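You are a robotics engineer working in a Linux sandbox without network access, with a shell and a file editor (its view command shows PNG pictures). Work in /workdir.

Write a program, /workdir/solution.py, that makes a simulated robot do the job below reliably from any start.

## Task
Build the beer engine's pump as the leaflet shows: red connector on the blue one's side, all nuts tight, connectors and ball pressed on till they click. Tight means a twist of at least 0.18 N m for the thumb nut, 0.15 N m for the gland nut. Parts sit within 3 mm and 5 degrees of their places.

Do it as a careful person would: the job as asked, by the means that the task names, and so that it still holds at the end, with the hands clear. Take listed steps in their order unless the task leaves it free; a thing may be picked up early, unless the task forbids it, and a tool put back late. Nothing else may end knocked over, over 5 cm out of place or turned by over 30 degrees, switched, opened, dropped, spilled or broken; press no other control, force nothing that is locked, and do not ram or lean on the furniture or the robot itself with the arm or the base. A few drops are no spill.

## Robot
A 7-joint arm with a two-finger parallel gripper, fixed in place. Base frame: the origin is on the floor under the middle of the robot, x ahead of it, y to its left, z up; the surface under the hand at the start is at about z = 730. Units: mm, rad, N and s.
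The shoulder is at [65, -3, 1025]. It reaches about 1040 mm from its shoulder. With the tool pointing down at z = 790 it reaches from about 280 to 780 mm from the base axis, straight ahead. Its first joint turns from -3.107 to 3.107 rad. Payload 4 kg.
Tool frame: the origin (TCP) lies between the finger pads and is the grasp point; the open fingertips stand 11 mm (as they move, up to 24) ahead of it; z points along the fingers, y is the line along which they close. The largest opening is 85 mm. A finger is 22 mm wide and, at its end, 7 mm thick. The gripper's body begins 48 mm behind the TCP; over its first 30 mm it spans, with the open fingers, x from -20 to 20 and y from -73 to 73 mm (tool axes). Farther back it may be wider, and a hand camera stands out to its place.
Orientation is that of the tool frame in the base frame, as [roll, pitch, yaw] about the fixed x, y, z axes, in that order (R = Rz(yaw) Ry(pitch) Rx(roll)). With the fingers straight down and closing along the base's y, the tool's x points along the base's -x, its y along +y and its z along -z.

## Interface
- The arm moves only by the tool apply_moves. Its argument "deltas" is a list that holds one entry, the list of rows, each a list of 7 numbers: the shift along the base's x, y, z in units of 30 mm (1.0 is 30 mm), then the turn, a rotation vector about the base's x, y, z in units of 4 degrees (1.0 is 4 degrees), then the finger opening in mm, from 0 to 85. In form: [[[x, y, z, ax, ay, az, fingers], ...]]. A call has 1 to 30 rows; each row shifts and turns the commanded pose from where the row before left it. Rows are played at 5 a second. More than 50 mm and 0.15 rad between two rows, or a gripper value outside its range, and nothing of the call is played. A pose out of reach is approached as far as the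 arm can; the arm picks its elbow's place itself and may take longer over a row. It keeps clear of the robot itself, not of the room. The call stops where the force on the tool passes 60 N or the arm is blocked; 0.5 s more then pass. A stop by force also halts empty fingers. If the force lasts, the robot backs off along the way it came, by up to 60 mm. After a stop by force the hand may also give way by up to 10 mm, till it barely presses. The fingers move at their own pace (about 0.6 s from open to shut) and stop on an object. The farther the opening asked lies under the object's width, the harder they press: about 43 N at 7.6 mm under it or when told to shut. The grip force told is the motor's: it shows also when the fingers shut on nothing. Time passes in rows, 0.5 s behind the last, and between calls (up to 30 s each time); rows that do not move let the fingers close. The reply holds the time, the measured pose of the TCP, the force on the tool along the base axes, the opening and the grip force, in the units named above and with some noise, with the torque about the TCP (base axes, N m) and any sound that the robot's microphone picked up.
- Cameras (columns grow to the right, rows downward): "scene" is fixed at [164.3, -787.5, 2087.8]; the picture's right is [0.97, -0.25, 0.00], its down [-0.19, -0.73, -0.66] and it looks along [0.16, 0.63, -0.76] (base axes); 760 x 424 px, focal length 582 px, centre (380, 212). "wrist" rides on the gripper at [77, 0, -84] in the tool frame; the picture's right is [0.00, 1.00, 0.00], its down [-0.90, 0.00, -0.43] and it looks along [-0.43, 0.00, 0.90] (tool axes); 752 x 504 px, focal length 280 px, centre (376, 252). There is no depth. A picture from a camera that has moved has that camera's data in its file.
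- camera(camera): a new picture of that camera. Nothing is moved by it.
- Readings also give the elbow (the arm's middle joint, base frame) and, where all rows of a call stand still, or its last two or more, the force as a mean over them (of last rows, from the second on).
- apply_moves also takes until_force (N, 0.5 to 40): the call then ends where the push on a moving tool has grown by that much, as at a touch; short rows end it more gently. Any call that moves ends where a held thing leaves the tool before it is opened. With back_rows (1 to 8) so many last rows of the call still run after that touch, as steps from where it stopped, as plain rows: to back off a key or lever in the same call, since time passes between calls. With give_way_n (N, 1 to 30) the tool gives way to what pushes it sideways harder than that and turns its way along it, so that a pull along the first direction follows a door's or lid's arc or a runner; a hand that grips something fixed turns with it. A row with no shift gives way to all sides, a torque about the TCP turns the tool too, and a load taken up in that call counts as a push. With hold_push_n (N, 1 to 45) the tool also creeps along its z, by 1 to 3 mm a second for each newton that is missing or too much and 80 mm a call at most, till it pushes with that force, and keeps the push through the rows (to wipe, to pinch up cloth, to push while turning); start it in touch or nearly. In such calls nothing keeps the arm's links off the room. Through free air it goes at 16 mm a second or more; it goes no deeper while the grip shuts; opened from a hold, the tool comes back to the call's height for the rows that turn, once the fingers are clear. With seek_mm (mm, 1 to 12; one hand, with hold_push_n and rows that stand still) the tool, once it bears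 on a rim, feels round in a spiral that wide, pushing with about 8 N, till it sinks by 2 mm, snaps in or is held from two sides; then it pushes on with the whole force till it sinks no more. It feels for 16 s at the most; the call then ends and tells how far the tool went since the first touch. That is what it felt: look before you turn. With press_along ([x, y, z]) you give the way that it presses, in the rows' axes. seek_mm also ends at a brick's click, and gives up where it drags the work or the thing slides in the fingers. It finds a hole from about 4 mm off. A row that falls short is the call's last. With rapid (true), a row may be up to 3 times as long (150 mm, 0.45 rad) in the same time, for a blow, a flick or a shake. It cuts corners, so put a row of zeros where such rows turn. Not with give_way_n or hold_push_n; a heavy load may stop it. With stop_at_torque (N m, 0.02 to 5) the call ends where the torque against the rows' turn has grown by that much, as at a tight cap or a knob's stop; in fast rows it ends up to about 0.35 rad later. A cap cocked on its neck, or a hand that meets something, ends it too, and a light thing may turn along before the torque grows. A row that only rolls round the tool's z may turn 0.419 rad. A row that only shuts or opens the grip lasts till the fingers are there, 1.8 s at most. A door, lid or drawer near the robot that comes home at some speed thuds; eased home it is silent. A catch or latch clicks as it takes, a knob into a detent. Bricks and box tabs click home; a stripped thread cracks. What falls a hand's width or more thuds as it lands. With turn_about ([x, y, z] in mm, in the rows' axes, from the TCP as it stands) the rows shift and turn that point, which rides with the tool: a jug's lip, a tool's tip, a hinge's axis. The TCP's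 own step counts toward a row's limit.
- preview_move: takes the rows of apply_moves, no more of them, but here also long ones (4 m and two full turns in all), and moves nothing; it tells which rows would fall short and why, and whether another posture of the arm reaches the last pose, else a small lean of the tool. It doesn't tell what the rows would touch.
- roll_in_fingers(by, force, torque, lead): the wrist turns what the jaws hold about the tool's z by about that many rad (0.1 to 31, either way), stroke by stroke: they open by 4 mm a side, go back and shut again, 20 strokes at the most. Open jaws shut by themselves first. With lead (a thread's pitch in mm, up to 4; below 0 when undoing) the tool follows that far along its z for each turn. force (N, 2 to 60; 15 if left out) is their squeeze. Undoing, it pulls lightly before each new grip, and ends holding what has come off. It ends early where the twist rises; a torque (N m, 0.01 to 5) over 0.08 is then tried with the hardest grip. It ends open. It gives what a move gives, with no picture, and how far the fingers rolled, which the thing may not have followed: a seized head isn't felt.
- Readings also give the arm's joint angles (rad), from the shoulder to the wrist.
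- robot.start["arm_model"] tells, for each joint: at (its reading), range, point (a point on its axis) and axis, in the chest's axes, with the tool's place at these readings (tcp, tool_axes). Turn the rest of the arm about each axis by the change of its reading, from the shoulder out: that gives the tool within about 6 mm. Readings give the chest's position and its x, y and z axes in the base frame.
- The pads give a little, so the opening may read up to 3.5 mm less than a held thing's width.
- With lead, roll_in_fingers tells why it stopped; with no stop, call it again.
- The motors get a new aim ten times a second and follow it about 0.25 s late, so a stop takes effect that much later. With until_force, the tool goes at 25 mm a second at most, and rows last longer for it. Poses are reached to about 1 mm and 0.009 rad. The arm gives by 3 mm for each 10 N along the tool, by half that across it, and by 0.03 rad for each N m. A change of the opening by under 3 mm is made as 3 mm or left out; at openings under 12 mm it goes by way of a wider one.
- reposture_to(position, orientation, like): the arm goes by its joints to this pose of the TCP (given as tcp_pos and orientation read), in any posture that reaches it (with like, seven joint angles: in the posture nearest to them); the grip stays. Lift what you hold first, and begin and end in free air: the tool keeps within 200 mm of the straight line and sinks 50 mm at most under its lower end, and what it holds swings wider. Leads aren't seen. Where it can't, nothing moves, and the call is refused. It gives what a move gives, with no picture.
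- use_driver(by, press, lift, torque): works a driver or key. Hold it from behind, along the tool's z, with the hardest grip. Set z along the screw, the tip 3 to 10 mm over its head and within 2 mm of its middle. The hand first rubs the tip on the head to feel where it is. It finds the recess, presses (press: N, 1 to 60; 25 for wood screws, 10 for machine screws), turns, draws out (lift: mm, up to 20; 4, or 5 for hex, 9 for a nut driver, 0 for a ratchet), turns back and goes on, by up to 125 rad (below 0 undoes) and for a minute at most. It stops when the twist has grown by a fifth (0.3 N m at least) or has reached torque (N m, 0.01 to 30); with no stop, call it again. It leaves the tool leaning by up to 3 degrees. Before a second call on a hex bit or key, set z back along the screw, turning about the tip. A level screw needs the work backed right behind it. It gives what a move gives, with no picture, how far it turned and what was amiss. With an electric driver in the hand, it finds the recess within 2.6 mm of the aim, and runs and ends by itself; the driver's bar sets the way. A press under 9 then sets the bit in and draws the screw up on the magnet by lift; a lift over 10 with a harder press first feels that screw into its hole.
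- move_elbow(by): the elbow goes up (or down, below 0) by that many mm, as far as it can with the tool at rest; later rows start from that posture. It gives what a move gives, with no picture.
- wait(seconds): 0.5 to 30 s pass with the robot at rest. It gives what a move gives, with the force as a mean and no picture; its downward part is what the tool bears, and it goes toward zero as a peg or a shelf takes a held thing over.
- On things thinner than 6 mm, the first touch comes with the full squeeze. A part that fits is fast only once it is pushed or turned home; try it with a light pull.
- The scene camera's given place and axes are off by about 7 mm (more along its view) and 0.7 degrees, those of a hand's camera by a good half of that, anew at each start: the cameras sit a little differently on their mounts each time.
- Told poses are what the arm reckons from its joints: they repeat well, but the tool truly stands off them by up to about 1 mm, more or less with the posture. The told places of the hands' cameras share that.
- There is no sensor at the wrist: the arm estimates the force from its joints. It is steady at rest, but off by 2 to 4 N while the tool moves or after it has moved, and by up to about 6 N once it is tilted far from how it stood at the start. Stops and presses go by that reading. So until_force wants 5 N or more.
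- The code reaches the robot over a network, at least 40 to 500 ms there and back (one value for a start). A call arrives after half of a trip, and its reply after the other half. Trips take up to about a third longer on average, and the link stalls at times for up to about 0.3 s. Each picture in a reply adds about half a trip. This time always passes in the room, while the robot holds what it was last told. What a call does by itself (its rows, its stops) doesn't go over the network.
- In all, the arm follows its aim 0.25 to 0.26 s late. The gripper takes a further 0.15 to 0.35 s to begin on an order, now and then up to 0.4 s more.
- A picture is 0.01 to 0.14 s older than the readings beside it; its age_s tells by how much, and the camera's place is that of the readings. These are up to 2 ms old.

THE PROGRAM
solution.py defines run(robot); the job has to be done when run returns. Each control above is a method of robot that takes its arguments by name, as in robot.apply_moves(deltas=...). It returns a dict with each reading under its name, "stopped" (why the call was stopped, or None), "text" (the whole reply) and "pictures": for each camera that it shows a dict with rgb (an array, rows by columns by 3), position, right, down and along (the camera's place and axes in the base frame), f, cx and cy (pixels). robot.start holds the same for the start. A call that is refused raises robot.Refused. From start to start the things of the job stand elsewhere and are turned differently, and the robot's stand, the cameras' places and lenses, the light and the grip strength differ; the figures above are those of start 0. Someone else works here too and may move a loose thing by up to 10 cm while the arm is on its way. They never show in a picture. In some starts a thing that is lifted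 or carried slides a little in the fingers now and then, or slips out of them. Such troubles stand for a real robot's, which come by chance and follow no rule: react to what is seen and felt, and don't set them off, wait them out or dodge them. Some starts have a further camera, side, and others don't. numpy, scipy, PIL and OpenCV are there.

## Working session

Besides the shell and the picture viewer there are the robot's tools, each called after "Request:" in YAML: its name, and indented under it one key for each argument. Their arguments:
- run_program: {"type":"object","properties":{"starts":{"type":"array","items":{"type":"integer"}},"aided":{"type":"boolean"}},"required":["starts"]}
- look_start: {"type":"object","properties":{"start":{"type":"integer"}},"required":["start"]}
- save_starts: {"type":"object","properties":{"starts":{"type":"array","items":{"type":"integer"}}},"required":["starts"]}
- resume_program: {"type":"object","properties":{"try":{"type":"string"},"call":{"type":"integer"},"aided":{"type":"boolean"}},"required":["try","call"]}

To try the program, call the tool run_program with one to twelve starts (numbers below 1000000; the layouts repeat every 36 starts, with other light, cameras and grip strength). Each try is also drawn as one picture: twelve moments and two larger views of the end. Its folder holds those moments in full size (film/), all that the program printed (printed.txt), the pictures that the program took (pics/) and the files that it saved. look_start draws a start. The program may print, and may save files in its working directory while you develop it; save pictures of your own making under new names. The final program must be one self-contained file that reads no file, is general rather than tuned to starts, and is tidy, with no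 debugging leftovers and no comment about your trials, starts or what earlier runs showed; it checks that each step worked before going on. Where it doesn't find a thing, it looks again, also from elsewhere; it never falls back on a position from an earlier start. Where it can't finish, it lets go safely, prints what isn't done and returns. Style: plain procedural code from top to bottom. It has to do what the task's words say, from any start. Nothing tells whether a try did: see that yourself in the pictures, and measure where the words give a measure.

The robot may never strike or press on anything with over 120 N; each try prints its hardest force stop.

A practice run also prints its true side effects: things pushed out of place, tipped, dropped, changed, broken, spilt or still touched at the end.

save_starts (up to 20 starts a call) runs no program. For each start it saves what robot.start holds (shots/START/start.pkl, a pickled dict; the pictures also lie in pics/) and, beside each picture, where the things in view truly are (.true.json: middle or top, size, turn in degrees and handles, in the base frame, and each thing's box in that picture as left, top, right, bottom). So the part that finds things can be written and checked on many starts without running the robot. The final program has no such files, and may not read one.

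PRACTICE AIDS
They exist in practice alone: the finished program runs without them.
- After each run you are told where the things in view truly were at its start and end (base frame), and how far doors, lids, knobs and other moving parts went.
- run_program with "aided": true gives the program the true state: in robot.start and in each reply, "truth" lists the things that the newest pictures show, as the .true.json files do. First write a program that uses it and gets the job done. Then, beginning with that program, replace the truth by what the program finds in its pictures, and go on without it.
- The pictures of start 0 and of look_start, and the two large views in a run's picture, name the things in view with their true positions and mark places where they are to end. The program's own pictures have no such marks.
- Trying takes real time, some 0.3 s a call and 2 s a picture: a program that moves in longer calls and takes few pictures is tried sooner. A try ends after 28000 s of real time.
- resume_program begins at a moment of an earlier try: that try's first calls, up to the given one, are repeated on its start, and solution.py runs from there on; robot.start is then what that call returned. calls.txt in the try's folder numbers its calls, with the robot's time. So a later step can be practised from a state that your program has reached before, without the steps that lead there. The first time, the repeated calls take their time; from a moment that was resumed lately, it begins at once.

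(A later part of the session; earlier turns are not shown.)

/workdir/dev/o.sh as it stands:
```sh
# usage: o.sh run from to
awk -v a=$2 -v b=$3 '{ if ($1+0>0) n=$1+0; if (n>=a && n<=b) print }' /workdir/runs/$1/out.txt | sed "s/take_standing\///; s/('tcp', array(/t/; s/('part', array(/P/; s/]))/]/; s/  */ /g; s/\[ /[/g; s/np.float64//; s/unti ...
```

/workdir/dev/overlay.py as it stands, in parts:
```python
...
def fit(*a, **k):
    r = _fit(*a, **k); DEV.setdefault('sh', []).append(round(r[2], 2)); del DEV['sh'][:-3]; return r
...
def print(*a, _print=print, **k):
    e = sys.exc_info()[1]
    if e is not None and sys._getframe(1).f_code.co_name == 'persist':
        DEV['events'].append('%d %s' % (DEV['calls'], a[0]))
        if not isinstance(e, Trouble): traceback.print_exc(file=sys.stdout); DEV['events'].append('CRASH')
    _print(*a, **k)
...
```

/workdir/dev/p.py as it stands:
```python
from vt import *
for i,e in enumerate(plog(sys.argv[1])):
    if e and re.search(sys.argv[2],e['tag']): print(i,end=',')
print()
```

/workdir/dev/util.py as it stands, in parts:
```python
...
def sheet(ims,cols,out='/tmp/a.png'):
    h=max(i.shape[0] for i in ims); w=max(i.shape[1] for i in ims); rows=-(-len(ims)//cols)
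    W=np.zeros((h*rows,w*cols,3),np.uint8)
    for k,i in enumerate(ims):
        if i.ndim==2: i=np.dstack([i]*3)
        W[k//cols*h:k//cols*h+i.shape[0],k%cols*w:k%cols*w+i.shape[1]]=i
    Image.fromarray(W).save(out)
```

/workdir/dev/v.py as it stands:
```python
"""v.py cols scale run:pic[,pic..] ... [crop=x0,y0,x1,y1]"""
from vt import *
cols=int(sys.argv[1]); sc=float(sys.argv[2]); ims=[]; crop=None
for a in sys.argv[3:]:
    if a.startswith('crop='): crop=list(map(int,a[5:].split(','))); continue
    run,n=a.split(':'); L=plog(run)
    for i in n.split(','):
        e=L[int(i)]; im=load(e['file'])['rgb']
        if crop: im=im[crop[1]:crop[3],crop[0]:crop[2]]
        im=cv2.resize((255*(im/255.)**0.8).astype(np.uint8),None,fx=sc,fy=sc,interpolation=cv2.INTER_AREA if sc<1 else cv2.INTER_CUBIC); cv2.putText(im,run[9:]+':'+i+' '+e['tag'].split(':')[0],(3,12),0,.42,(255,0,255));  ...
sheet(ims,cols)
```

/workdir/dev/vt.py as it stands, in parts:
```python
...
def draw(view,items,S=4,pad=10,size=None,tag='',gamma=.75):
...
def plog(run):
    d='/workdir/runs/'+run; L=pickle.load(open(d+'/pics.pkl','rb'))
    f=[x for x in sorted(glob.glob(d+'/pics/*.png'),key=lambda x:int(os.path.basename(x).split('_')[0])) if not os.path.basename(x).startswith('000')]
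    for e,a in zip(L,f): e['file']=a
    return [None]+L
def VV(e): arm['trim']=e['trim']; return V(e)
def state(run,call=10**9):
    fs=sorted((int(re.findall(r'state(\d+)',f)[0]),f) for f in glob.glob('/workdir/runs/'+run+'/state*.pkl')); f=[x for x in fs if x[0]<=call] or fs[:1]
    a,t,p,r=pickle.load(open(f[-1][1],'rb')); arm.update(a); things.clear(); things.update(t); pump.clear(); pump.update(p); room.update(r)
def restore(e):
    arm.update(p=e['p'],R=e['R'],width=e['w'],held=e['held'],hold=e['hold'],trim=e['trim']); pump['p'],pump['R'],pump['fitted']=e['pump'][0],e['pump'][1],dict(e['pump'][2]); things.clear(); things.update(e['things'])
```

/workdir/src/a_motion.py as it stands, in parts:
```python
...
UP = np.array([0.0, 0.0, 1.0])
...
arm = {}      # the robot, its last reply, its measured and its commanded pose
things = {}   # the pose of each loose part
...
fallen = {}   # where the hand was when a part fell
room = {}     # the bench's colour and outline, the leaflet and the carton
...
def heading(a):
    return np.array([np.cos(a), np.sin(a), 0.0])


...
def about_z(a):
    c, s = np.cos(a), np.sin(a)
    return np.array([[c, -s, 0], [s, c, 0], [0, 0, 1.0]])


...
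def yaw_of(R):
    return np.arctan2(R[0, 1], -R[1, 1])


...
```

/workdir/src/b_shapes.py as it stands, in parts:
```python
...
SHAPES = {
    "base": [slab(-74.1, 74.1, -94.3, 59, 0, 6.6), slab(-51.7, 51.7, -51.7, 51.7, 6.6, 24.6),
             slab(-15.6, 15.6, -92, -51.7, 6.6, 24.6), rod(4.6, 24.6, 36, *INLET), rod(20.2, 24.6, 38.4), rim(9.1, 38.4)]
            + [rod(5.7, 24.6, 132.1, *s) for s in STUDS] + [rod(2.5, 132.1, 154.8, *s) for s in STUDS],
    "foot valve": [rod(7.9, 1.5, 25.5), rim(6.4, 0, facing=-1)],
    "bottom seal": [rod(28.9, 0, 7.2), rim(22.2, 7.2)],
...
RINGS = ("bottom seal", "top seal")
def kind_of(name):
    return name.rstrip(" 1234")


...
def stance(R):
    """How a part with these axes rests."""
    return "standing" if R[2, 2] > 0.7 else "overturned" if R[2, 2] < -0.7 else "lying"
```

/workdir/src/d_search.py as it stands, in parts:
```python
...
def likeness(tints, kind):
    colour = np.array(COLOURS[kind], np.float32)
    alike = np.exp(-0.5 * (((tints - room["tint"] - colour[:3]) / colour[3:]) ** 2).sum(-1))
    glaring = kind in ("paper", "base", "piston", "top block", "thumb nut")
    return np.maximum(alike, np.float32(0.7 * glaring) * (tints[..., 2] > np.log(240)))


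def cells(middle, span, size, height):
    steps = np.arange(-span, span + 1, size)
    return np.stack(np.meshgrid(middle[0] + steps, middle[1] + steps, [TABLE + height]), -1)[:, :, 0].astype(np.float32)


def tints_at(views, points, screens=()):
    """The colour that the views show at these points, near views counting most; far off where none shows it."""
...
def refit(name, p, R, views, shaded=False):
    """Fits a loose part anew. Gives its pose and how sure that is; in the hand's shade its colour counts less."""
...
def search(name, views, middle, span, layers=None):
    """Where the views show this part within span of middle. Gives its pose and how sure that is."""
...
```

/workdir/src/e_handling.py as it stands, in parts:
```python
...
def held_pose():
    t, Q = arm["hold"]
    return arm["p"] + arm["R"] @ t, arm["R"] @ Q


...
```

View /tmp/a.png

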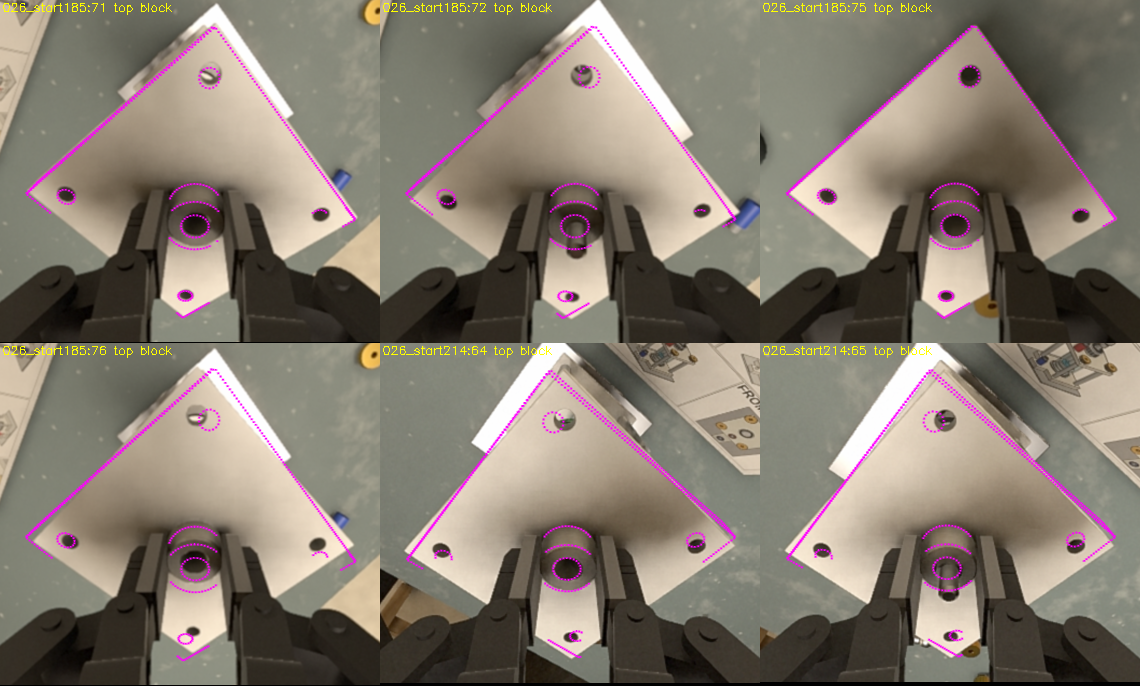

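```bash
cd /workdir/dev; bash o.sh 026_start199 236 470 150 | sed 's/ q \[[^]]*\]//' | grep -E "lower|check_|piston:|sight|set_down uf|confirm|search|seen" | cut -c1-110 | awk '!/lower/ || ++n%4==1' | head -70;  bash o.sh 026_start194 600 660 170 | sed 's/ q \[[^]]*\]//' | grep -A32 "== ball" | head -40
```

```text
 239 349s feel_in/lower uf=7 P[1.35, -1.57, 45.1 ] F [-1.6 0.1 0.4] w 9.6 33.1 stopped in row 4: the force on 
 > check_hold piston [0.1 0.33 -0. ] 0.61
 > check_firm [0.61, 0.61]
piston: it does not go on
 250 364s free_hand/set_down uf=8 P[-273.66, -79.24, 7. ] F [-0.7 1. 1.7] w 9.6 33.0 
 251 365s free_hand/set_down uf=6 P[-273.69, -79.18, 7. ] F [-0.9 1.2 0.2] w 9.6 32.0 stopped in row 5: the fo
 > confirm piston True [145.68 531.55 730. ] [0. 0. 1.] 0.9
 > confirm piston True [145.79 531.43 730. ] [0. 0. 1.] 0.88
 > confirm piston True [145.77 531.47 730. ] [0. 0. 1.] 0.88
 > check_hold piston [-0.22 -0.36 -0. ] 0.89
 > check_hold piston [-0.04 -0.03 -0. ] 0.69
 > check_firm [0.69, 0.77]
 > sight piston [-0.69 0.41] 0.74
 > check_hold piston [-0.66 0.08 -0. ] 0.58
 > check_firm [0.58, 0.59]
 275 401s feel_in/lower uf=7 P[-1.58, 0.72, 45. ] F [-1. -1. 0.8] w 9.6 33.1 stopped in row 4: the force on th
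 > check_hold piston [0.28 0.28 0. ] 0.58
 > check_firm [0.58, 0.56]
 293 421s feel_in/lower uf=7 P[0.51, -0.62, 45. ] F [-2.3 -0.3 0.5] w 9.6 33.2 stopped in row 4: the force on 
 > check_hold piston [-0.03 0.23 -0. ] 0.61
 > check_firm [0.61, 0.59]
 310 440s feel_in/lower uf=7 P[-2.61, 1.51, 44.9 ] F [-2.3 -1.6 1. ] w 9.6 32.7 stopped in row 4: the force on
 > check_hold piston [0.06 0.32 0. ] 0.6
 > check_firm [0.6, 0.62]
 > check_hold piston [0.23 0.09 0. ] 0.63
 > check_firm [0.63, 0.62]
 328 458s feel_in/lower uf=7 P[0.6 , -0.05, 44.9 ] F [-1.8 -1.9 0.7] w 9.6 32.5 stopped in row 4: the force on
 > check_hold piston [-0.32 0.08 -0. ] 0.6
 > check_firm [0.6, 0.57]
 349 481s feel_in/lower uf=7 P[-3. , 0.58, 45. ] F [-1.1 -1. -0.4] w 9.6 33.0 stopped in row 4: the force on t
 > check_hold piston [-0.19 -0.1 -0. ] 0.61
 > check_firm [0.61, 0.59]
piston: it does not go on
piston: it slipped out of the fingers
 > search piston [144.84 533.47 730. ] [0. 0. 1.] 0.87
 > search piston [145.26 533.46 730. ] [0. 0. 1.] 0.83
 > confirm piston True [144.83 533.22 730. ] [0. 0. 1.] 0.88
 > confirm piston True [145.13 533.09 730. ] [0. 0. 1.] 0.89
 > confirm piston True [145.08 533.14 730. ] [0. 0. 1.] 0.88
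 > check_hold piston [0.23 -0.26 0. ] 0.91
 > check_hold piston [-0.5 -0.04 -0. ] 0.76
 > check_firm [0.76, 0.78]
 > sight piston [-0.64 0.44] 0.73
 399 560s feel_in/lower uf=7 P[-0.69, 0.91, 41. ] F [-2.2 0.3 5. ] w 9.6 33.5 
 402 565s seen_in_place/inspect/lf/travel t[379.8, 396.4, 995.7] F [-2.4 -0.3 0.3] w 60.1 0.1 
 403 pic 76 seen_in_place/inspect/lf/look
 404 569s seen_in_place/inspect/lf/travel t[397.8, 381.3, 995.1] F [-1.7 0. 1.1] w 60.1 0.1 
 405 pic 77 seen_in_place/inspect/lf/look
 > seen_in_place piston True [-0.56 0.64 41. ] [0.87, 0.86] 0.75 []
 > confirm flap valve True [244.67 590.39 730. ] [0. 0. 1.] 0.88
 > confirm flap valve True [245.21 590.65 730. ] [0. 0. 1.] 0.82
 > confirm flap valve True [245.09 590.58 730. ] [0. 0. 1.] 0.82
 > check_hold flap valve [-0.06 0.1 -0. ] 0.53
 > check_hold flap valve [-0.6 -0.24 -0. ] 0.6
 > check_firm [0.6, 0.66]
 > sight flap valve [-0.31 0.8 ] 0.75
 427 601s seen_in_place/inspect/lf/travel t[378.8, 396.8, 939.5] F [-0.3 -1. -0.9] w 60.8 0.0 
 428 pic 82 seen_in_place/inspect/lf/look
 429 605s seen_in_place/inspect/lf/travel t[397.9, 380.9, 938.9] F [-0.5 0.1 0.5] w 60.8 0.1 
 430 pic 83 seen_in_place/inspect/lf/look
 > seen_in_place flap valve True [-0.75 0.77 63. ] [0.88, 0.87] 0.33 []
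 > confirm top seal True [408.61 729.96 730. ] [0. 0. 1.] 0.9
 > confirm top seal True [408.65 730.52 730. ] [0. 0. 1.] 0.79
 > confirm top seal True [408.72 730.22 730. ] [0. 0. 1.] 0.82
 > check_hold top seal [0.49 -0.55 0.18] 0.79
 444 625s move_aside/set_down uf=8 P[-257.83, -68.63, 4.49] F [-1.3 0. -1.5] w 31.7 0.1 
 445 627s move_aside/set_down uf=6 P[-258.15, -68.44, -0.21] F [-1.5 -0.7 0.6] w 32.0 0.1 
 > confirm top seal True [165.03 529.9 730. ] [0. 0. 1.] 0.94
 > confirm top seal True [165.2 530.24 730. ] [0. 0. 1.] 0.87
 > confirm top seal True [165.16 530.15 730. ] [0. 0. 1.] 0.89
== ball 612
 613 1960s stand_up/take_anyhow/take/lf/travel t[408.4, 127.9, 877.5] F [-0.9 -0.1 -1.6] w 51.2 0.1 
 614 pic 150 stand_up/take_anyhow/take/lf/look
 > confirm ball True [401.35 111.54 737.61] [0.46 0.88 0.12] 0.66
 615 1962s stand_up/take_anyhow/take/travel t[409.5, 126.8, 785.2] F [0.1 1.3 -1. ] w 51.2 0.0 
 616 pic 151 stand_up/take_anyhow/take/look
 > search ball [430.75 57.19 737.61] [-0.72 0.68 0.12] 0.5
 > confirm ball False [430.75 57.19 737.61] [-0.72 0.68 0.12] 0.18
 617 1967s stand_up/take_anyhow/take/lf/travel t[420.2, 69.2, 878.4] F [-2.1 0.1 -0.8] w 51.2 0.1 
 618 pic 152 stand_up/take_anyhow/take/lf/look
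 > search ball [405.28 110.1 737.61] [0.23 0.97 0.12] 0.71
 > confirm ball False [405.28 110.1 737.61] [0.23 0.97 0.12] 0.55
 619 1970s stand_up/take_anyhow/take/lf/travel t[410.4, 126.6, 877.8] F [-0.6 0.7 -0.6] w 51.2 0.0 
 620 pic 153 stand_up/take_anyhow/take/lf/look
 > confirm ball True [405.67 109.92 737.61] [0.28 0.95 0.12] 0.56
 621 1972s stand_up/take_anyhow/take/travel t[410.7, 126.5, 785.1] F [-0.3 0.1 -0.3] w 51.2 0.1 
 622 pic 154 stand_up/take_anyhow/take/look
 > search ball [427.69 63. 737.61] [-0.7 0.71 0.12] 0.5
 > confirm ball False [427.69 63. 737.61] [-0.7 0.71 0.12] 0.21
 623 1976s stand_up/take_anyhow/take/lf/travel t[417.6, 74.7, 877.4] F [-0.5 1.1 -1.1] w 51.2 0.0 
 624 pic 155 stand_up/take_anyhow/take/lf/look
 > search ball [401.26 112.22 737.61] [0.52 0.85 0.12] 0.71
 > confirm ball False [401.26 112.22 737.61] [0.52 0.85 0.12] 0.64
 625 1981s stand_up/take_anyhow/take/lf/travel t[410.6, 127.1, 877.7] F [-0.5 -0.1 -1. ] w 51.2 0.1 
 626 pic 156 stand_up/take_anyhow/take/lf/look
 > confirm ball True [401.3 111.72 737.61] [0.48 0.87 0.12] 0.68
 627 1984s stand_up/take_anyhow/take/travel t[410.1, 126.6, 785.2] F [-0.3 0. -1.1] w 51.2 0.0 
 628 pic 157 stand_up/take_anyhow/take/look
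 > search ball [414.92 130.22 730. ] [0. 0. 1.] 0.53
 > confirm ball False [414.92 130.22 730. ] [0. 0. 1.] 0.23
 629 1988s stand_up/take_anyhow/take/lf/travel t[415.2, 130.5, 892.9] F [0.8 -0.2 -1.7] w 38.5 0.1 
 630 pic 158 stand_up/take_anyhow/take/lf/look
 > confirm ball True [416.56 131.08 730. ] [0. 0. 1.] 0.63
--
== ball 640
 641 2005s take/lf/travel t[415.8, 134.3, 892.2] F [0.9 0. -2.4] w 38.0 0.0 
 642 pic 160 take/lf/look
 > confirm ball True [415.79 132.17 730. ] [0. 0. 1.] 0.59
 643 2007s take/travel t[415.8, 133. , 799.4] F [-1.5 -1.5 -0.2] w 38.0 0.1 
 644 pic 161 take/look
```

```bash
cd /workdir/dev; python3 p.py 026_start199 "piston:(take|bring)/look"; python3 v.py 4 1.5 crop=270,170,480,440 026_start199:44,45,46,52,55,56,74,75
```

```text
45,56,75,
```

View /tmp/a.png

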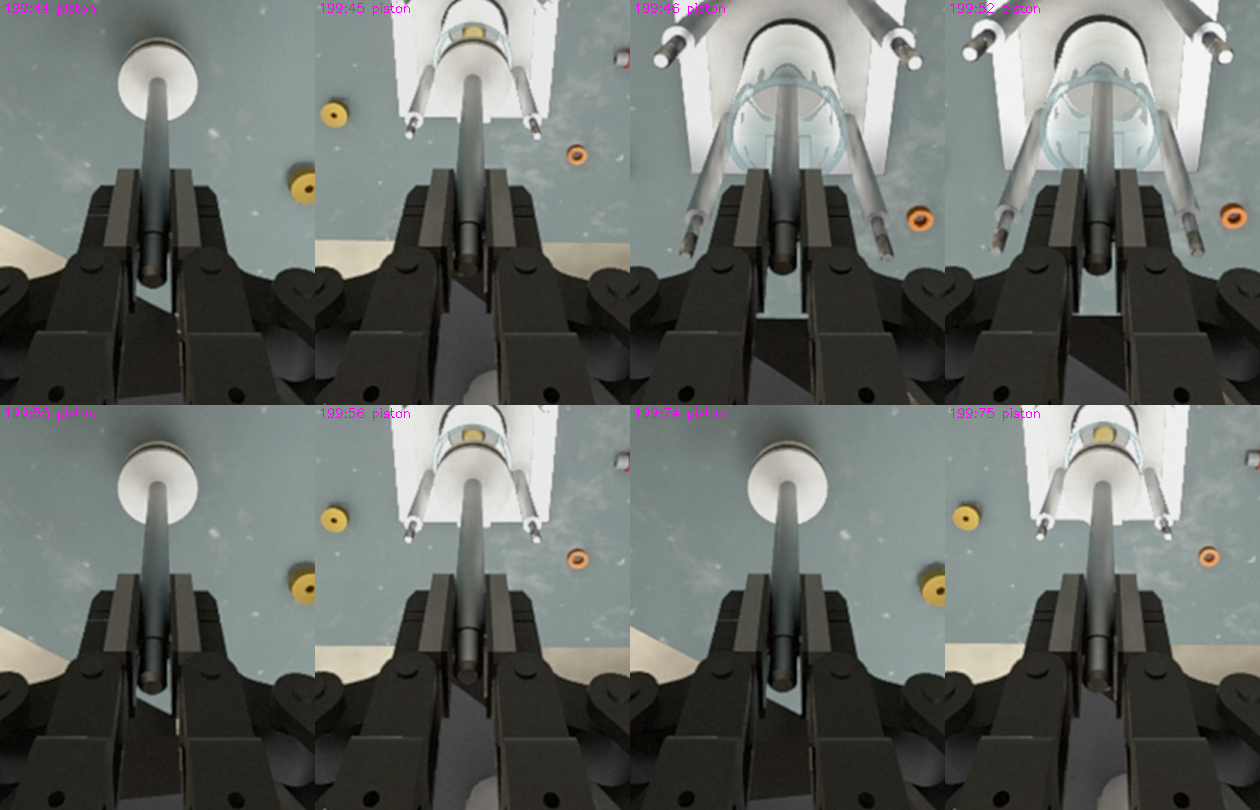

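```bash
cd /workdir/dev; cat > t21.py <<'E'
from vt import *
ims=[]
for a in sys.argv[1:]:
    run,ii,name=a.split(':'); name=name.replace('_',' '); L=plog(run); state(run)
    for i in ii.split(','):
        e=L[int(i)]; restore(e); v=VV(e)
        ims.append(draw(v,[(SHAPES[kind_of(name)],*things[name])],size=300,pad=30,tag=run[9:]+':'+i))
sheet(ims,4)
E
python3 t21.py 026_start194:150,151,153,154,156,157,158,161:ball
```

```text
(no output)
```

View /tmp/a.png

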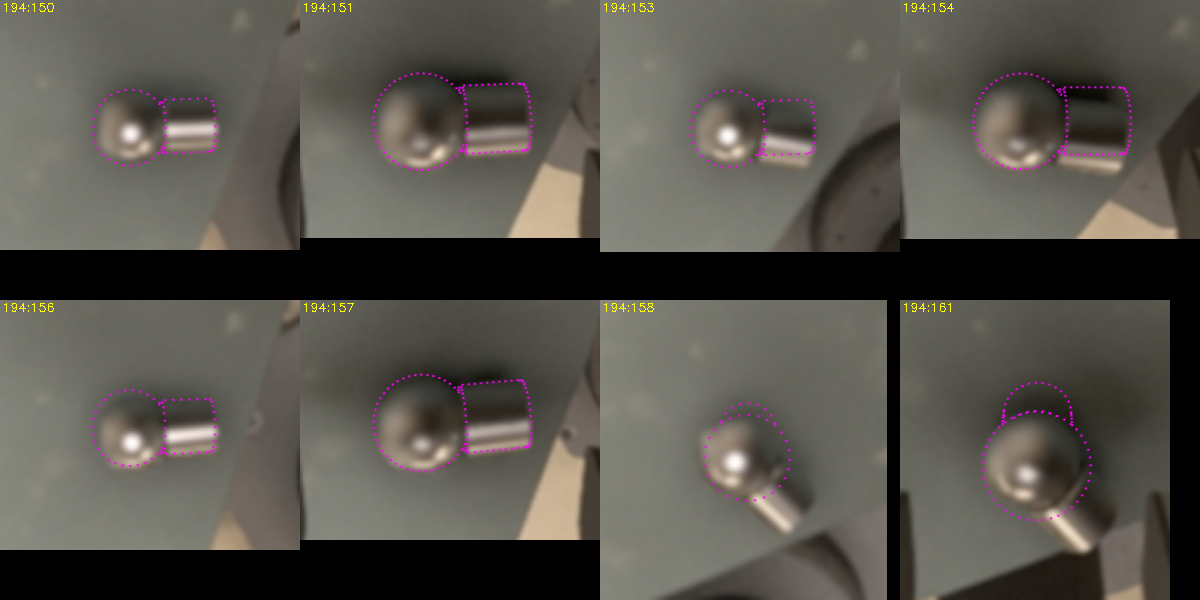

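```bash
cd /workdir/dev; cat > t22.py <<'E'
from vt import *
import collections
S=collections.defaultdict(list); rng=np.random.default_rng(0)
for d in sorted(glob.glob('/workdir/runs/02[16]_*/pics.pkl')):
    run=d.split('/')[-2]; L=plog(run); state(run); seen=set()
    for i,e in enumerate(L):
        if not e or 'file' not in e or not e['tag'].endswith('take/look') or e['held']: continue
        name=e['tag'].split(':')[0]
        if name not in e['things'] or name not in ('ball','barrel','gland nut','bottom seal','blue connector'): continue
        restore(e); v=VV(e); p,R=things[name]
        if np.linalg.norm((p-e['p'])[:2])>60 or (name,stance(R)) in seen: continue
        seen.add((name,stance(R)))
        a=refit(name,p,R,[v],True)
        b=max(refit(name,p+heading(yaw_of(e['R'])+s)*45,R,[v],True)[2] for s in (-1,0,1))
        S[name,stance(R)].append((a[2],b,run[9:]))
for k,v in S.items():
    v.sort(); print(k,len(v),'present',[ '%.2f/%s'%(x[0],x[2]) for x in v[:6]],'absent',np.sort([x[1] for x in v])[-5:])
E
time python3 t22.py
```

```text
('bottom seal', 'standing') 21 present ['0.14/191', '0.17/214', '0.25/144', '0.62/147', '0.62/207', '0.65/152'] absent [0.21 0.21 0.22 0.23 0.24]
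('barrel', 'standing') 21 present ['0.10/190', '0.48/207', '0.50/191', '0.52/147', '0.53/166', '0.53/184'] absent [0.21 0.22 0.23 0.24 0.24]
('gland nut', 'standing') 12 present ['0.62/190', '0.66/147', '0.68/145', '0.70/185', '0.73/194', '0.73/199'] absent [0.2  0.21 0.21 0.25 0.28]
('blue connector', 'lying') 11 present ['0.54/147', '0.64/185', '0.66/144', '0.67/153', '0.67/190', '0.68/187'] absent [0.18 0.18 0.2  0.21 0.22]
('blue connector', 'standing') 11 present ['0.65/147', '0.65/194', '0.66/187', '0.66/185', '0.66/195', '0.67/144'] absent [0.18 0.18 0.19 0.2  0.25]
('ball', 'lying') 11 present ['0.46/194', '0.58/145', '0.67/190', '0.68/147', '0.76/187', '0.76/195'] absent [0.2  0.23 0.24 0.25 0.37]
('ball', 'standing') 11 present ['0.34/194', '0.56/147', '0.59/145', '0.59/185', '0.59/190', '0.60/195'] absent [0.19 0.22 0.27 0.31 0.31]
real	0m12.101s
user	0m11.794s
sys	0m0.297s
```

```bash
cd /workdir/dev; for r in 185 187 191 207 214 199 184; do echo "## $r"; bash o.sh 026_start$r 0 2000 150 | grep -E "left the|> search|slipped" | awk '/slipped/{f=6} /left the/{print} f>0{print; f--}' | cut -c1-120; done; grep -E "left the" ../runs/026_*/out.txt | wc -l; for r in 185 187 191 207 214; do grep "> survey" ../runs/026_start$r/out.txt | cut -c1-60; done
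```

```text
## 185
thumb nut 4: it slipped out of the fingers
 > search thumb nut 4 [673.65 350.33 730. ] [0. 0. 1.] 0.89
 > search thumb nut 4 [673.69 350.34 730. ] [0. 0. 1.] 0.91
## 187
 273 510s bring/travel P[-201.12, 97.35, 87.8 ] F [0.6 1.8 -1. ] w 0.0 29.7 q [0.16 -0.1 0.57 0.09] stopped in row 3: th
thumb nut 1: it slipped out of the fingers
 > search thumb nut 1 [364.21 57.59 730. ] [0. 0. 1.] 0.83
 > search thumb nut 1 [364.27 58.07 730. ] [0. 0. 1.] 0.87
 334 805s bring/travel P[-122.73, -256.6 , 93.61] F [-0.5 0.8 -0.1] w 0.0 29.4 q [0.13 -0.1 0.99 0.17] stopped in row 6:
 334 805s bring/travel P[-122.73, -256.6 , 93.61] F [-0.5 0.8 -0.1] w 0.0 29.4 q [0.13 -0.1 0.99 0.17] stopped in row 6:
thumb nut 2: it slipped out of the fingers
 > search thumb nut 2 [512.96 -331.45 730. ] [0. 0. 1.] 0.92
 > search thumb nut 2 None False 0.0
 > search thumb nut 2 [646.95 92.21 749.09] [-0.95 -0.3 0. ] 0.64
 > search thumb nut 2 None False 0.0
 > search thumb nut 2 [512.96 -331.44 730. ] [0. 0. 1.] 0.92
thumb nut 3: it slipped out of the fingers
 > search thumb nut 3 [409.51 -404.67 730. ] [0. 0. 1.] 0.86
 > search thumb nut 3 [409.71 -404.65 730. ] [0. 0. 1.] 0.84
## 191
barrel: it slipped out of the fingers
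 > search barrel [515.79 281.41 754.96] [0.95 -0.31 0. ] 0.24
 > search barrel [525.11 278.22 754.96] [0.94 -0.34 0. ] 0.29
 > search barrel [572.54 291.27 754.96] [-0.52 -0.85 0. ] 0.25
 > search barrel [573.15 291.76 754.96] [-0.5 -0.87 0. ] 0.23
 > search barrel [523.78 278.84 754.96] [0.94 -0.34 0. ] 0.29
## 207
barrel: it slipped out of the fingers
 > search barrel [116.22 534.89 754.96] [-0.71 -0.7 0. ] 0.23
 > search barrel [524.96 535.01 754.96] [1. -0. 0.] 0.22
 > search barrel [100.06 516.48 730. ] [0. 0. 1.] 0.49
 > search barrel [118.48 448.95 754.96] [-0.26 0.97 0. ] 0.23
 > search barrel [115.18 535.77 754.96] [-0.72 -0.7 0. ] 0.22
## 214
 290 485s bring/travel P[60.81, -274.72, 130.2 ] F [0. 0.4 -1.4] w 0.0 27.3 q [0.24 -0.11 0.81 0.08] stopped in row 5: t
thumb nut 1: it slipped out of the fingers
 > search thumb nut 1 [553.57 98.75 730. ] [0. 0. 1.] 0.92
 > search thumb nut 1 [553.04 99.01 730. ] [0. 0. 1.] 0.65
 > search thumb nut 3 [451.32 80.79 730. ] [0. 0. 1.] 0.54
 > search thumb nut 3 [444.29 79.7 730. ] [0. 0. 1.] 0.93
 > search thumb nut 4 [325.79 101.42 730. ] [0. 0. 1.] 0.29
## 199
piston: it slipped out of the fingers
 > search piston [144.84 533.47 730. ] [0. 0. 1.] 0.87
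 > search piston [145.26 533.46 730. ] [0. 0. 1.] 0.83
## 184
top block: it slipped out of the fingers
 > search top block [613.17 229.27 730. ] [0. 0. 1.] 0.45
 > search top block [632.24 259.87 730. ] [0. 0. 1.] 0.18
 > search top block [613.17 229.28 730. ] [0. 0. 1.] 0.45
 > search top block [628.7 253.84 730. ] [0. 0. 1.] 0.18
 > search top block [613.17 229.27 730. ] [0. 0. 1.] 0.45
9
    > survey [493.52 531.06 730.  ] [ 0.22  1.72  4.08  2.02
    > survey [585.33  25.77 730.  ] [ 2.68  2.54  1.46 -0.89
    > survey [359.14 419.23 730.  ] [-1.85 -1.17  6.4   1.54
    > survey [367.63 368.41 730.  ] [ 5.63 -0.92 10.28 -1.1 
    > survey [547.21 378.36 730.  ] [ 0.87 -4.23 -0.14 -2.35
```

```bash
cd /workdir/dev; bash o.sh 026_start187 326 372 130 | sed 's/ F \[[^]]*\]//; s/ q \[[^]]*\]//' | grep -v " pic " | head -36; bash o.sh 026_start214 282 302 150 | sed 's/ F \[[^]]*\]//; s/ q \[[^]]*\]//' | head -24; python3 p.py 026_start214 "nut 1"; python3 - <<'E'
from vt import *
state('026_start214',280); print(room['outline'].round().tolist()); print({k:v[0].round().tolist() for k,v in things.items()})
E
```

```text
 329 796s take t[488.4, -386.4, 761.2] w 44.4 0.0 
 330 798s take/set_grip t[488.5, -386.5, 761.7] w 25.2 36.9 
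 331 800s take/pause wait t[488.5, -386.5, 761.7] w 25.2 36.4 
 332 802s take P[-217.52, -363.14, 28.2 ] w 25.2 36.0 
 > check_hold thumb nut 2 [0.38 0.19 -0. ] 0.96
 334 805s bring/travel P[-122.73, -256.6 , 93.61] w 0.0 29.4 stopped in row 6: the held 
thumb nut 2: it slipped out of the fingers
 336 807s free_hand/set_grip t[545.7, -255.1, 854.9] w 12.0 0.1 
 337 809s free_hand/rise t[545.4, -254.6, 885.3] w 12.0 0.0 
 338 813s find/look_round/lf/travel t[547.4, -253.1, 968.1] w 85.2 0.1 
 340 818s find/look_round/lf/travel t[545. , -253.5, 967.8] w 84.8 0.0 
 342 822s find/look_round/lf/travel t[544.5, -255.3, 967.6] w 84.8 0.1 
 344 825s find/look_round/lf/travel t[544.9, -257.5, 967.4] w 84.8 0.1 
 > search thumb nut 2 [512.96 -331.45 730. ] [0. 0. 1.] 0.92
 346 832s find/look_round/lf/travel t[523.2, -293.1, 816.3] w 84.8 0.0 
 348 836s find/look_round/lf/travel t[480.9, -308.2, 817.1] w 84.8 0.0 
 350 840s find/look_round/lf/travel t[479.8, -353.6, 816.8] w 85.2 0.1 
 > search thumb nut 2 None False 0.0
 352 846s find/look_round/lf/travel t[585.8, 27.2, 968. ] w 85.2 0.0 
 354 849s find/look_round/lf/travel t[584.6, 26.8, 967.7] w 85.2 0.1 
 356 853s find/look_round/lf/travel t[584.7, 24.1, 968.1] w 84.8 0.2 
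 358 857s find/look_round/lf/travel t[585.5, 23.8, 967.8] w 85.2 0.1 
 > search thumb nut 2 [646.95 92.21 749.09] [-0.95 -0.3 0. ] 0.64
 360 866s find/look_round/lf/travel t[615.2, 126.7, 951.8] w 84.8 0.0 
 361 867s find/look_round/lf/travel t[615.4, 126.9, 907.8] w 85.2 0.1 
 363 871s find/look_round/lf/travel t[593.7, 82.2, 967.9] w 84.8 0.0 
 365 875s find/look_round/lf/travel t[627.5, 46.1, 957.4] w 85.2 0.0 
 > search thumb nut 2 None False 0.0
 367 880s find/sweep/lf/travel t[416.6, 555.6, 970.1] w 84.8 0.1 
 369 883s find/sweep/lf/travel t[564.4, 424.5, 969.8] w 84.8 0.1 
 371 886s find/sweep/lf/travel t[667.7, 256.8, 970.2] w 84.8 0.0 
 282 pic 73 take/look
 > confirm thumb nut 1 True [399.62 139.88 730. ] [0. 0. 1.] 0.89
 > confirm thumb nut 1 True [399.61 139.89 730. ] [0. 0. 1.] 0.9
 283 476s take uf=12 t[399.2, 140.5, 764.9] w 43.9 0.1 
 285 478s take t[399.9, 140. , 761.4] w 43.9 0.1 
 286 479s take/set_grip t[400.1, 139.9, 761.3] w 25.6 33.9 
 287 482s take/pause wait t[400.1, 139.9, 761.3] w 25.6 33.8 
 288 483s take P[60.44, -274.05, 28.6 ] w 25.6 34.0 
 289 pic 74 take/look
 > check_hold thumb nut 1 [-0.05 0.35 -0. ] 0.93
 290 485s bring/travel P[60.81, -274.72, 130.2 ] w 0.0 27.3 stopped in row 5: the held thing left the tool; t
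 291 pic 75 bring/travel/look
thumb nut 1: it slipped out of the fingers
 292 487s free_hand/set_grip t[399.6, 139.7, 891.5] w 12.1 0.2 heard: thud, thud
 293 489s free_hand/rise t[399.6, 139.7, 922. ] w 12.1 0.0 
 294 492s find/look_round/lf/travel t[399.8, 141.4, 968.1] w 85.1 0.0 
 295 pic 76 find/look_round/lf/look
 296 496s find/look_round/lf/travel t[397.9, 139.7, 967.3] w 85.1 0.0 
 297 pic 77 find/look_round/lf/look
 298 499s find/look_round/lf/travel t[398.7, 138. , 967.7] w 85.1 0.0 
 299 pic 78 find/look_round/lf/look
 300 502s find/look_round/lf/travel t[399.9, 137.9, 968. ] w 85.1 0.0 
 301 pic 79 find/look_round/lf/look
 > search thumb nut 1 [553.57 98.75 730. ] [0. 0. 1.] 0.92
72,73,74,75,76,77,78,79,80,81,82,83,84,85,86,87,88,
[[1090.0, 120.0], [970.0, 380.0], [560.0, 875.0], [435.0, 1000.0], [300.0, 1000.0], [-130.0, 570.0], [-130.0, 560.0], [700.0, -270.0], [715.0, -270.0], [1090.0, 105.0]]
{'thumb nut 1': [400.0, 140.0, 730.0], 'thumb nut 2': [566.0, 20.0, 730.0], 'thumb nut 3': [554.0, 99.0, 730.0], 'thumb nut 4': [444.0, 80.0, 730.0], 'gland seal': [495.0, 250.0, 730.0], 'gland nut': [623.0, 93.0, 730.0], 'blue connector': [631.0, -50.0, 739.0], 'red connector': [724.0, 11.0, 739.0], 'ball': [474.0, 124.0, 738.0]}
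```

```bash
cd /workdir/dev; bash o.sh 026_start191 119 160 100 | grep -E "pic|search" | head -22 | tr '\n' ';' | sed 's/find\/look_round\/lf\/look//g'; echo; bash o.sh 026_start207 140 200 100 | grep -E "pic|search" | head -30 | tr '\n' ';' | sed 's/find\/look_round\/lf\/look//g; s/find\/sweep\/lf\/look/S/g'; python3 v.py 4 0.45 026_start191:38,39,40,41 026_start207:44,45,46,47
```

```text
 119 pic 37 move_aside/set_down/travel/look; 122 pic 38 ; 124 pic 39 ; 126 pic 40 ; 128 pic 41 ; > search barrel [515.79 281.41 754.96] [0.95 -0.31 0. ] 0.24; 130 pic 42 ; 132 pic 43 ; 134 pic 44 ; 136 pic 45 ; > search barrel [525.11 278.22 754.96] [0.94 -0.34 0. ] 0.29; 138 pic 46 find/sweep/lf/look; 140 pic 47 find/sweep/lf/look; 142 pic 48 find/sweep/lf/look; 144 pic 49 find/sweep/lf/look; 146 pic 50 find/sweep/lf/look; 148 pic 51 find/sweep/lf/look; 150 pic 52 find/sweep/lf/look; 152 pic 53 find/sweep/lf/look; 154 pic 54 find/sweep/lf/look; 156 pic 55 find/sweep/lf/look; 158 pic 56 find/sweep/lf/look;
 141 pic 40 bring/travel/look; 145 pic 41 ; 147 pic 42 ; 149 pic 43 ; 151 pic 44 ; > search barrel [116.22 534.89 754.96] [-0.71 -0.7 0. ] 0.23; 154 pic 45 ; 156 pic 46 ; 158 pic 47 ; 160 pic 48 ; > search barrel [524.96 535.01 754.96] [1. -0. 0.] 0.22; 162 pic 49 S; 164 pic 50 S; 166 pic 51 S; 168 pic 52 S; 170 pic 53 S; 172 pic 54 S; 174 pic 55 S; 176 pic 56 S; 178 pic 57 S; 180 pic 58 S; 182 pic 59 S; > search barrel [100.06 516.48 730. ] [0. 0. 1.] 0.49; 184 pic 60 ; 186 pic 61 ; 188 pic 62 ; > search barrel [118.48 448.95 754.96] [-0.26 0.97 0. ] 0.23; 191 pic 63 ; 193 pic 64 ; 195 pic 65 ;
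```

View /tmp/a.png

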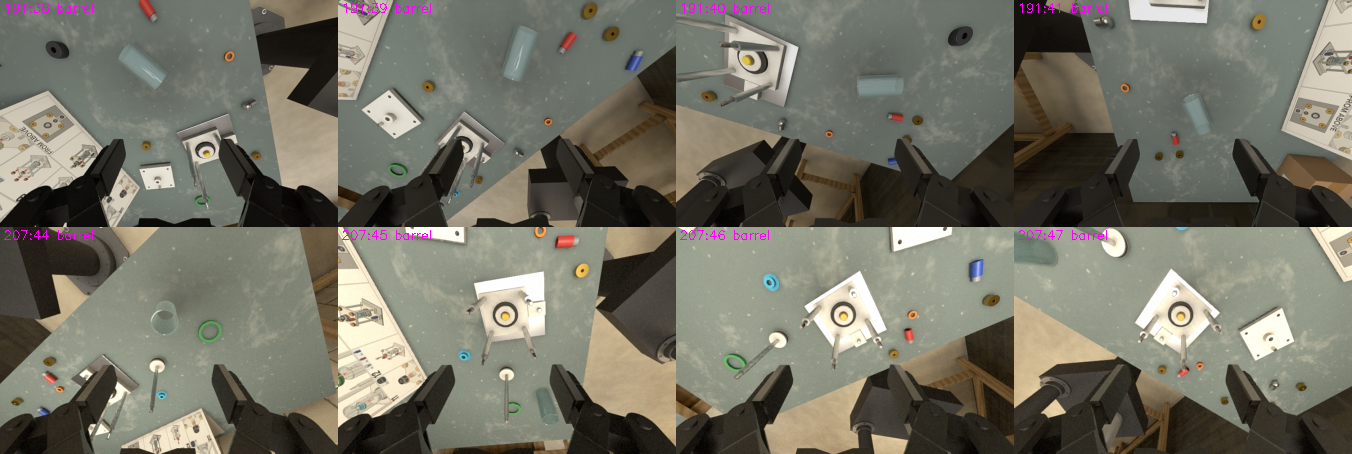

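```bash
cd /workdir/dev; cat > t23.py <<'E'
from vt import *
ims=[]
for run,idx,mid in (('026_start191',[38,39,40,41],(530,280)),('026_start191',[41],(530,280)),('026_start191',range(46,57),(530,280)),('026_start207',[41,42,43,44],(130,520)),('026_start207',[60,61,62],(130,520))):
    L=plog(run); state(run); restore(L[idx[0]]); views=[VV(L[i]) for i in idx]
    for h in (25,):
        t=tints_at(views,cells(mid,160,1.25,h))-room['tint']
        ims.append(np.vstack([np.dstack([np.clip(128+t[...,0]*900,0,255)]*3),np.dstack([np.clip(128+t[...,1]*900,0,255)]*3),np.dstack([np.clip(128+t[...,2]*200,0,255)]*3)]).astype(np.uint8))
sheet(ims,5)
E
python3 t23.py
```

```text
(no output)
```

View /tmp/a.png

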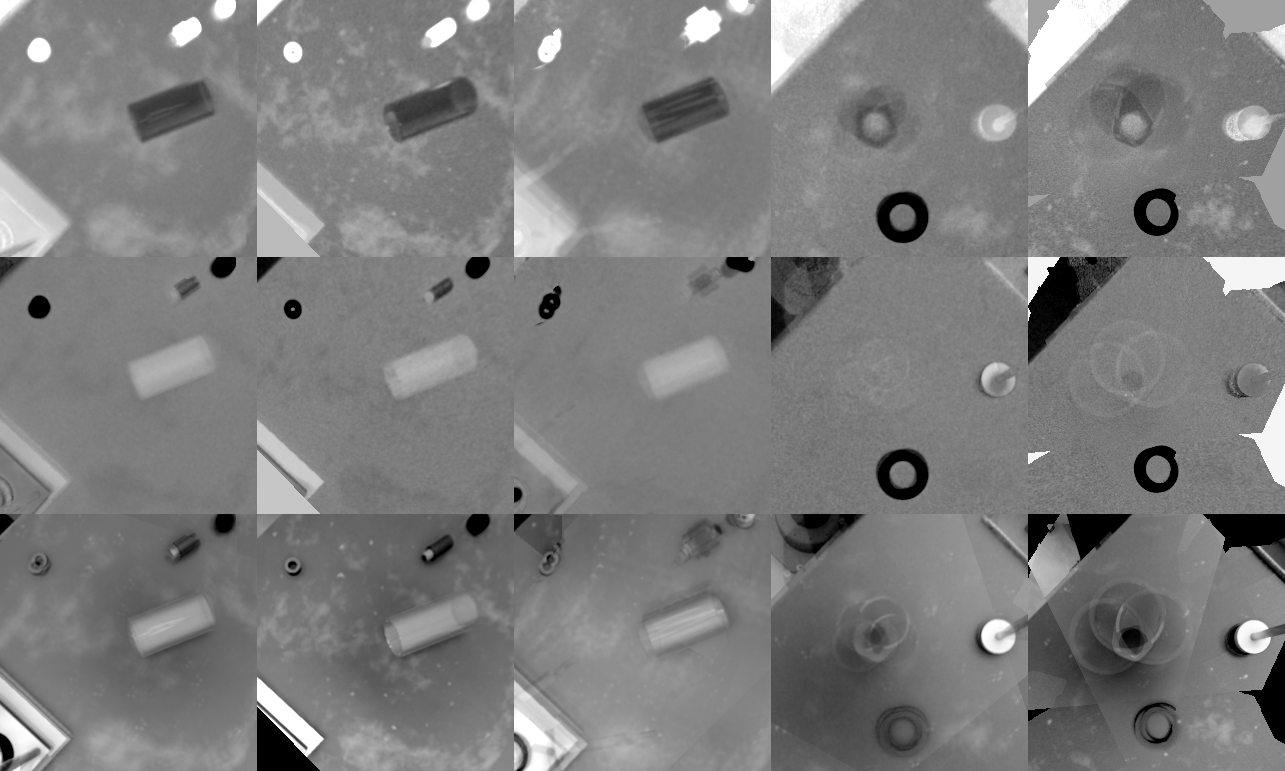

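```bash
cd /workdir/dev; bash o.sh 026_start187 345 366 100 | grep -E "pic" | cut -c1-14 | tr '\n' ';'; cat > t24.py <<'E'
from vt import *
run='026_start187'; L=plog(run); state(run); idx=[i for i,e in enumerate(L) if e and 346<e['call']<352]; print(idx); restore(L[idx[0]]); views=[VV(L[i]) for i in idx]; things.pop('thumb nut 2',None); fallen['thumb nut 2']=1
mid=np.array([512.96,-331.45,730])
for span in (40,60,170): print(span,search('thumb nut 2',views,mid,span)[::2])
t=tints_at(views,cells(mid,12,2.5,10)); print(likeness(t,'thumb nut').round(1)); print((t-room['tint'])[5,2], room['outline'].round().tolist())
E
python3 t24.py;  python3 v.py 3 0.55 026_start187:91,92,93
```

```text
 345 pic 92 fi; 347 pic 93 fi; 349 pic 94 fi; 351 pic 95 fi; 353 pic 96 fi; 355 pic 97 fi; 357 pic 98 fi; 359 pic 99 fi; 362 pic 100 f; 364 pic 101 f; 366 pic 102 f;[93, 94, 95]
40 (None, 0.0)
60 (None, 0.0)
170 (array([ 419.88, -323.25,  730.  ]), np.float32(0.906135))
[[0. 0. 0. 0. 0. 0. 0. 0. 0. 0.]
 [0. 0. 0. 0. 0. 0. 0. 0. 0. 0.]
 [0. 0. 0. 0. 0. 0. 0. 0. 0. 0.]
 [0. 0. 0. 0. 0. 0. 0. 0. 0. 0.]
 [0. 0. 0. 0. 0. 0. 0. 0. 0. 0.]
 [0. 0. 0. 0. 0. 0. 0. 0. 0. 0.]
 [0. 0. 0. 0. 0. 0. 0. 0. 0. 0.]
 [0. 0. 0. 0. 0. 0. 0. 0. 0. 0.]
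 [0. 0. 0. 0. 0. 0. 0. 0. 0. 0.]
 [0. 0. 0. 0. 0. 0. 0. 0. 0. 0.]]
[ 0.02 -0.01 -0.39] [[965.0, 540.0], [960.0, 595.0], [255.0, 595.0], [255.0, -600.0], [530.0, -600.0], [785.0, -595.0], [965.0, -350.0]]
```

```bash
cd /workdir/dev; bash o.sh 026_start184 384 412 100 | grep -E "pic|search" | cut -c1-14 | tr '\n' ';'; python3 v.py 3 0.8 crop=120,20,640,400 026_start184:82,83,85,86,87,88
```

```text
 387 pic 82 fi; 389 pic 83 fi; 391 pic 84 fi; 393 pic 85 fi; > search top ; 395 pic 86 fi; 397 pic 87 fi; 399 pic 88 fi; > search top ; 401 pic 89 fi; 403 pic 90 fi; 405 pic 91 fi; 407 pic 92 fi; > search top ; 410 pic 93 fi; 412 pic 94 fi;
```

View /tmp/a.png

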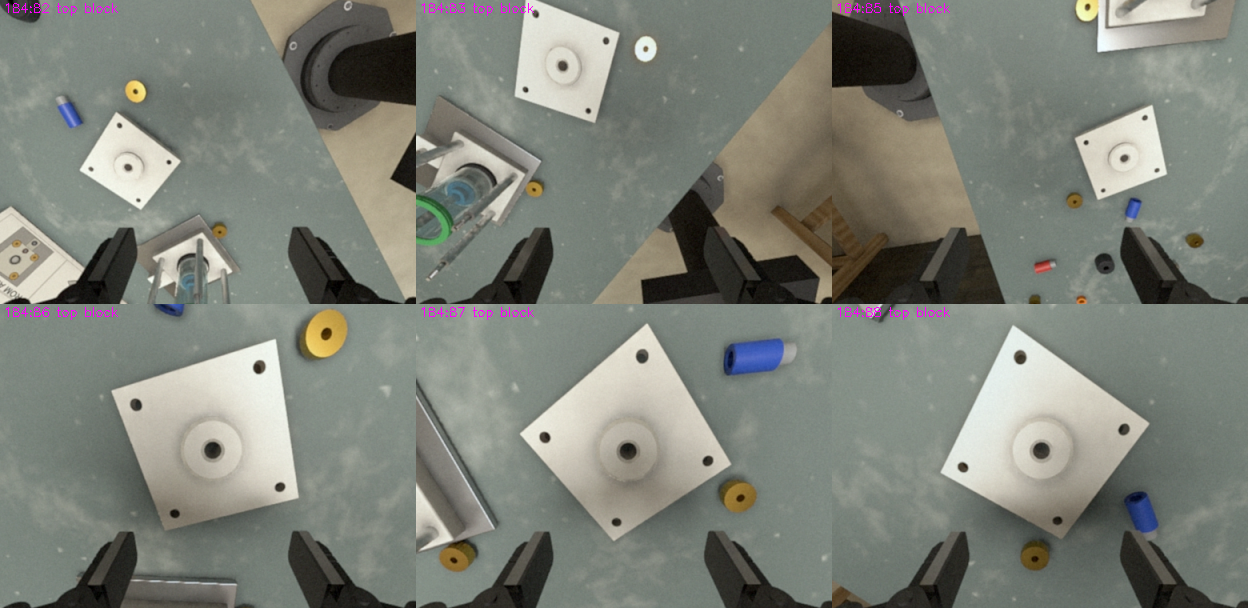

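```bash
cd /workdir/dev; cat > t25.py <<'E'
from vt import *
import collections
def measure(view,kind,p,R):
    shape=SHAPES[kind]; out=[]
    for down in (0,3,6):
        for spin in ((0,-.08,.08) if kind=='top block' else (0,)):
            out.append(fit(shape,p-UP*down,about_z(spin)@R,[view],[.7,.7,2,.02,.02,.05*(kind=='top block')],(),(3,2,1.2,1)))
    return max(out,key=lambda o:o[2]),out[0]
S=collections.defaultdict(list)
for d in sorted(glob.glob('/workdir/runs/02[016]_*/pics.pkl')):
    run=d.split('/')[-2]; L=plog(run); state(run); ref=None
    for i,e in enumerate(L):
        if not e or 'file' not in e or not e['held']: continue
        k=kind_of(e['held'])
        if k in RINGS: continue
        if e['tag'].endswith('take/look'): ref=(i,e); continue
        if e['tag'].endswith('bring/look') and ref and ref[1]['held']==e['held']:
            r=[]
            for j,x in (ref,(i,e)):
                restore(x); arm['hold']=e['hold']; v=VV(x); p,R=held_pose(); (q,Q,s),z=measure(v,k,p,R)
                r.append([*((q-p)@x['R']),*np.degrees(Rotation.from_matrix(Q@R.T).as_rotvec()@x['R']),s,z[2]])
            S[k].append((run[4:].replace('start','')+run[2]+':%d'%i,np.array(r))); ref=None
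pickle.dump(dict(S),open('/tmp/slides.pkl','wb'))
for k,v in S.items():
    D=np.array([r[1,:6]-r[0,:6] for _,r in v]); A=np.array([r[0] for _,r in v]); B=np.array([r[1] for _,r in v])
    print(k,len(v),'take z',np.percentile(A[:,2],[2,50,98]),'dz',np.percentile(D[:,2],[5,25,50,75,95]),'share',np.percentile(B[:,6],[5,50]))
    for (n,r),dd in zip(v,D):
        if abs(dd[2])>2 or abs(dd[:2]).max()>1.3 or abs(dd[3:]).max()>2: print('   ',n,dd.round(1),r[:,6].round(2),r[1,7].round(2))
E
time python3 t25.py
```

```text
foot valve 21 take z [-0.24  0.89  1.35] dz [-1.53 -0.91 -0.23 -0.05  0.46] share [0.86 0.94]
barrel 19 take z [-1.45 -0.4   0.  ] dz [-1.41 -0.93 -0.58 -0.38  0.48] share [0.64 0.76]
piston 21 take z [-0.49 -0.23  1.34] dz [-0.44 -0.21  0.    0.62  4.52] share [0.76 0.82]
    1996:45 [ 0.1 -0.1  4.5 -0.   0.2 -0. ] [0.9  0.77] 0.71
    1996:56 [-0.4 -0.   5.5 -0.   0.4  0. ] [0.92 0.77] 0.71
    2146:44 [-0.3  0.9  2.  -0.1 -0.  -0. ] [0.92 0.78] 0.77
flap valve 20 take z [-0.    0.55  1.47] dz [-1.4  -0.53 -0.27  0.07  0.45] share [0.53 0.61]
    1856:58 [ 0.1  0.1 -2.1  0.2 -0.4 -0. ] [0.52 0.57] 0.57
top block 23 take z [-0.62  0.15  0.61] dz [-0.79 -0.37 -0.01  0.21  1.13] share [0.77 0.84]
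    1471:67 [ 1.3  0.6 -0.4  0.4 -0.6 -0.1] [0.81 0.74] 0.67
    1846:73 [-0.7  0.7  0.2  0.2 -0.5  3.9] [0.87 0.8 ] 0.39
    1856:71 [ 1.6  0.4 -0.8 -0.1  0.2 -0. ] [0.87 0.8 ] 0.8
    1856:76 [ 0.6 -0.3  4.1  0.   0.1 -4.4] [0.85 0.86] 0.66
    2146:64 [ 0.5  0.5 -0.  -0.1 -0.1  3.7] [0.88 0.87] 0.6
thumb nut 59 take z [-0.52 -0.11  1.07] dz [-0.85 -0.34 -0.02  0.29  0.7 ] share [0.89 0.93]
    1856:99 [-0.4  0.   2.2 -0.3  0.3 -0. ] [0.96 0.94] 0.93
    1876:145 [ 0.5  0.7  2.2  0.4 -0.   0. ] [0.94 0.93] 0.93
gland seal 12 take z [0.13 0.78 1.38] dz [-1.4  -0.54 -0.07  0.27  1.01] share [0.64 0.7 ]
gland nut 12 take z [-0.49  0.17  0.89] dz [-1.03 -0.21 -0.02  0.12  0.39] share [0.71 0.75]
blue connector 11 take z [0.04 0.24 0.7 ] dz [-0.86 -0.3   0.03  0.78  1.67] share [0.82 0.86]
    1471:129 [ 0.9 -0.4  2.  -0.3  0.4  0.1] [0.84 0.86] 0.85
red connector 11 take z [0.2  0.6  1.68] dz [-1.6  -0.93 -0.83 -0.62 -0.15] share [0.81 0.84]
ball 10 take z [-0.6  -0.13  0.15] dz [-0.59 -0.51  0.1   0.29  0.49] share [0.74 0.8 ]
real	0m37.440s
user	0m35.709s
sys	0m0.867s
```

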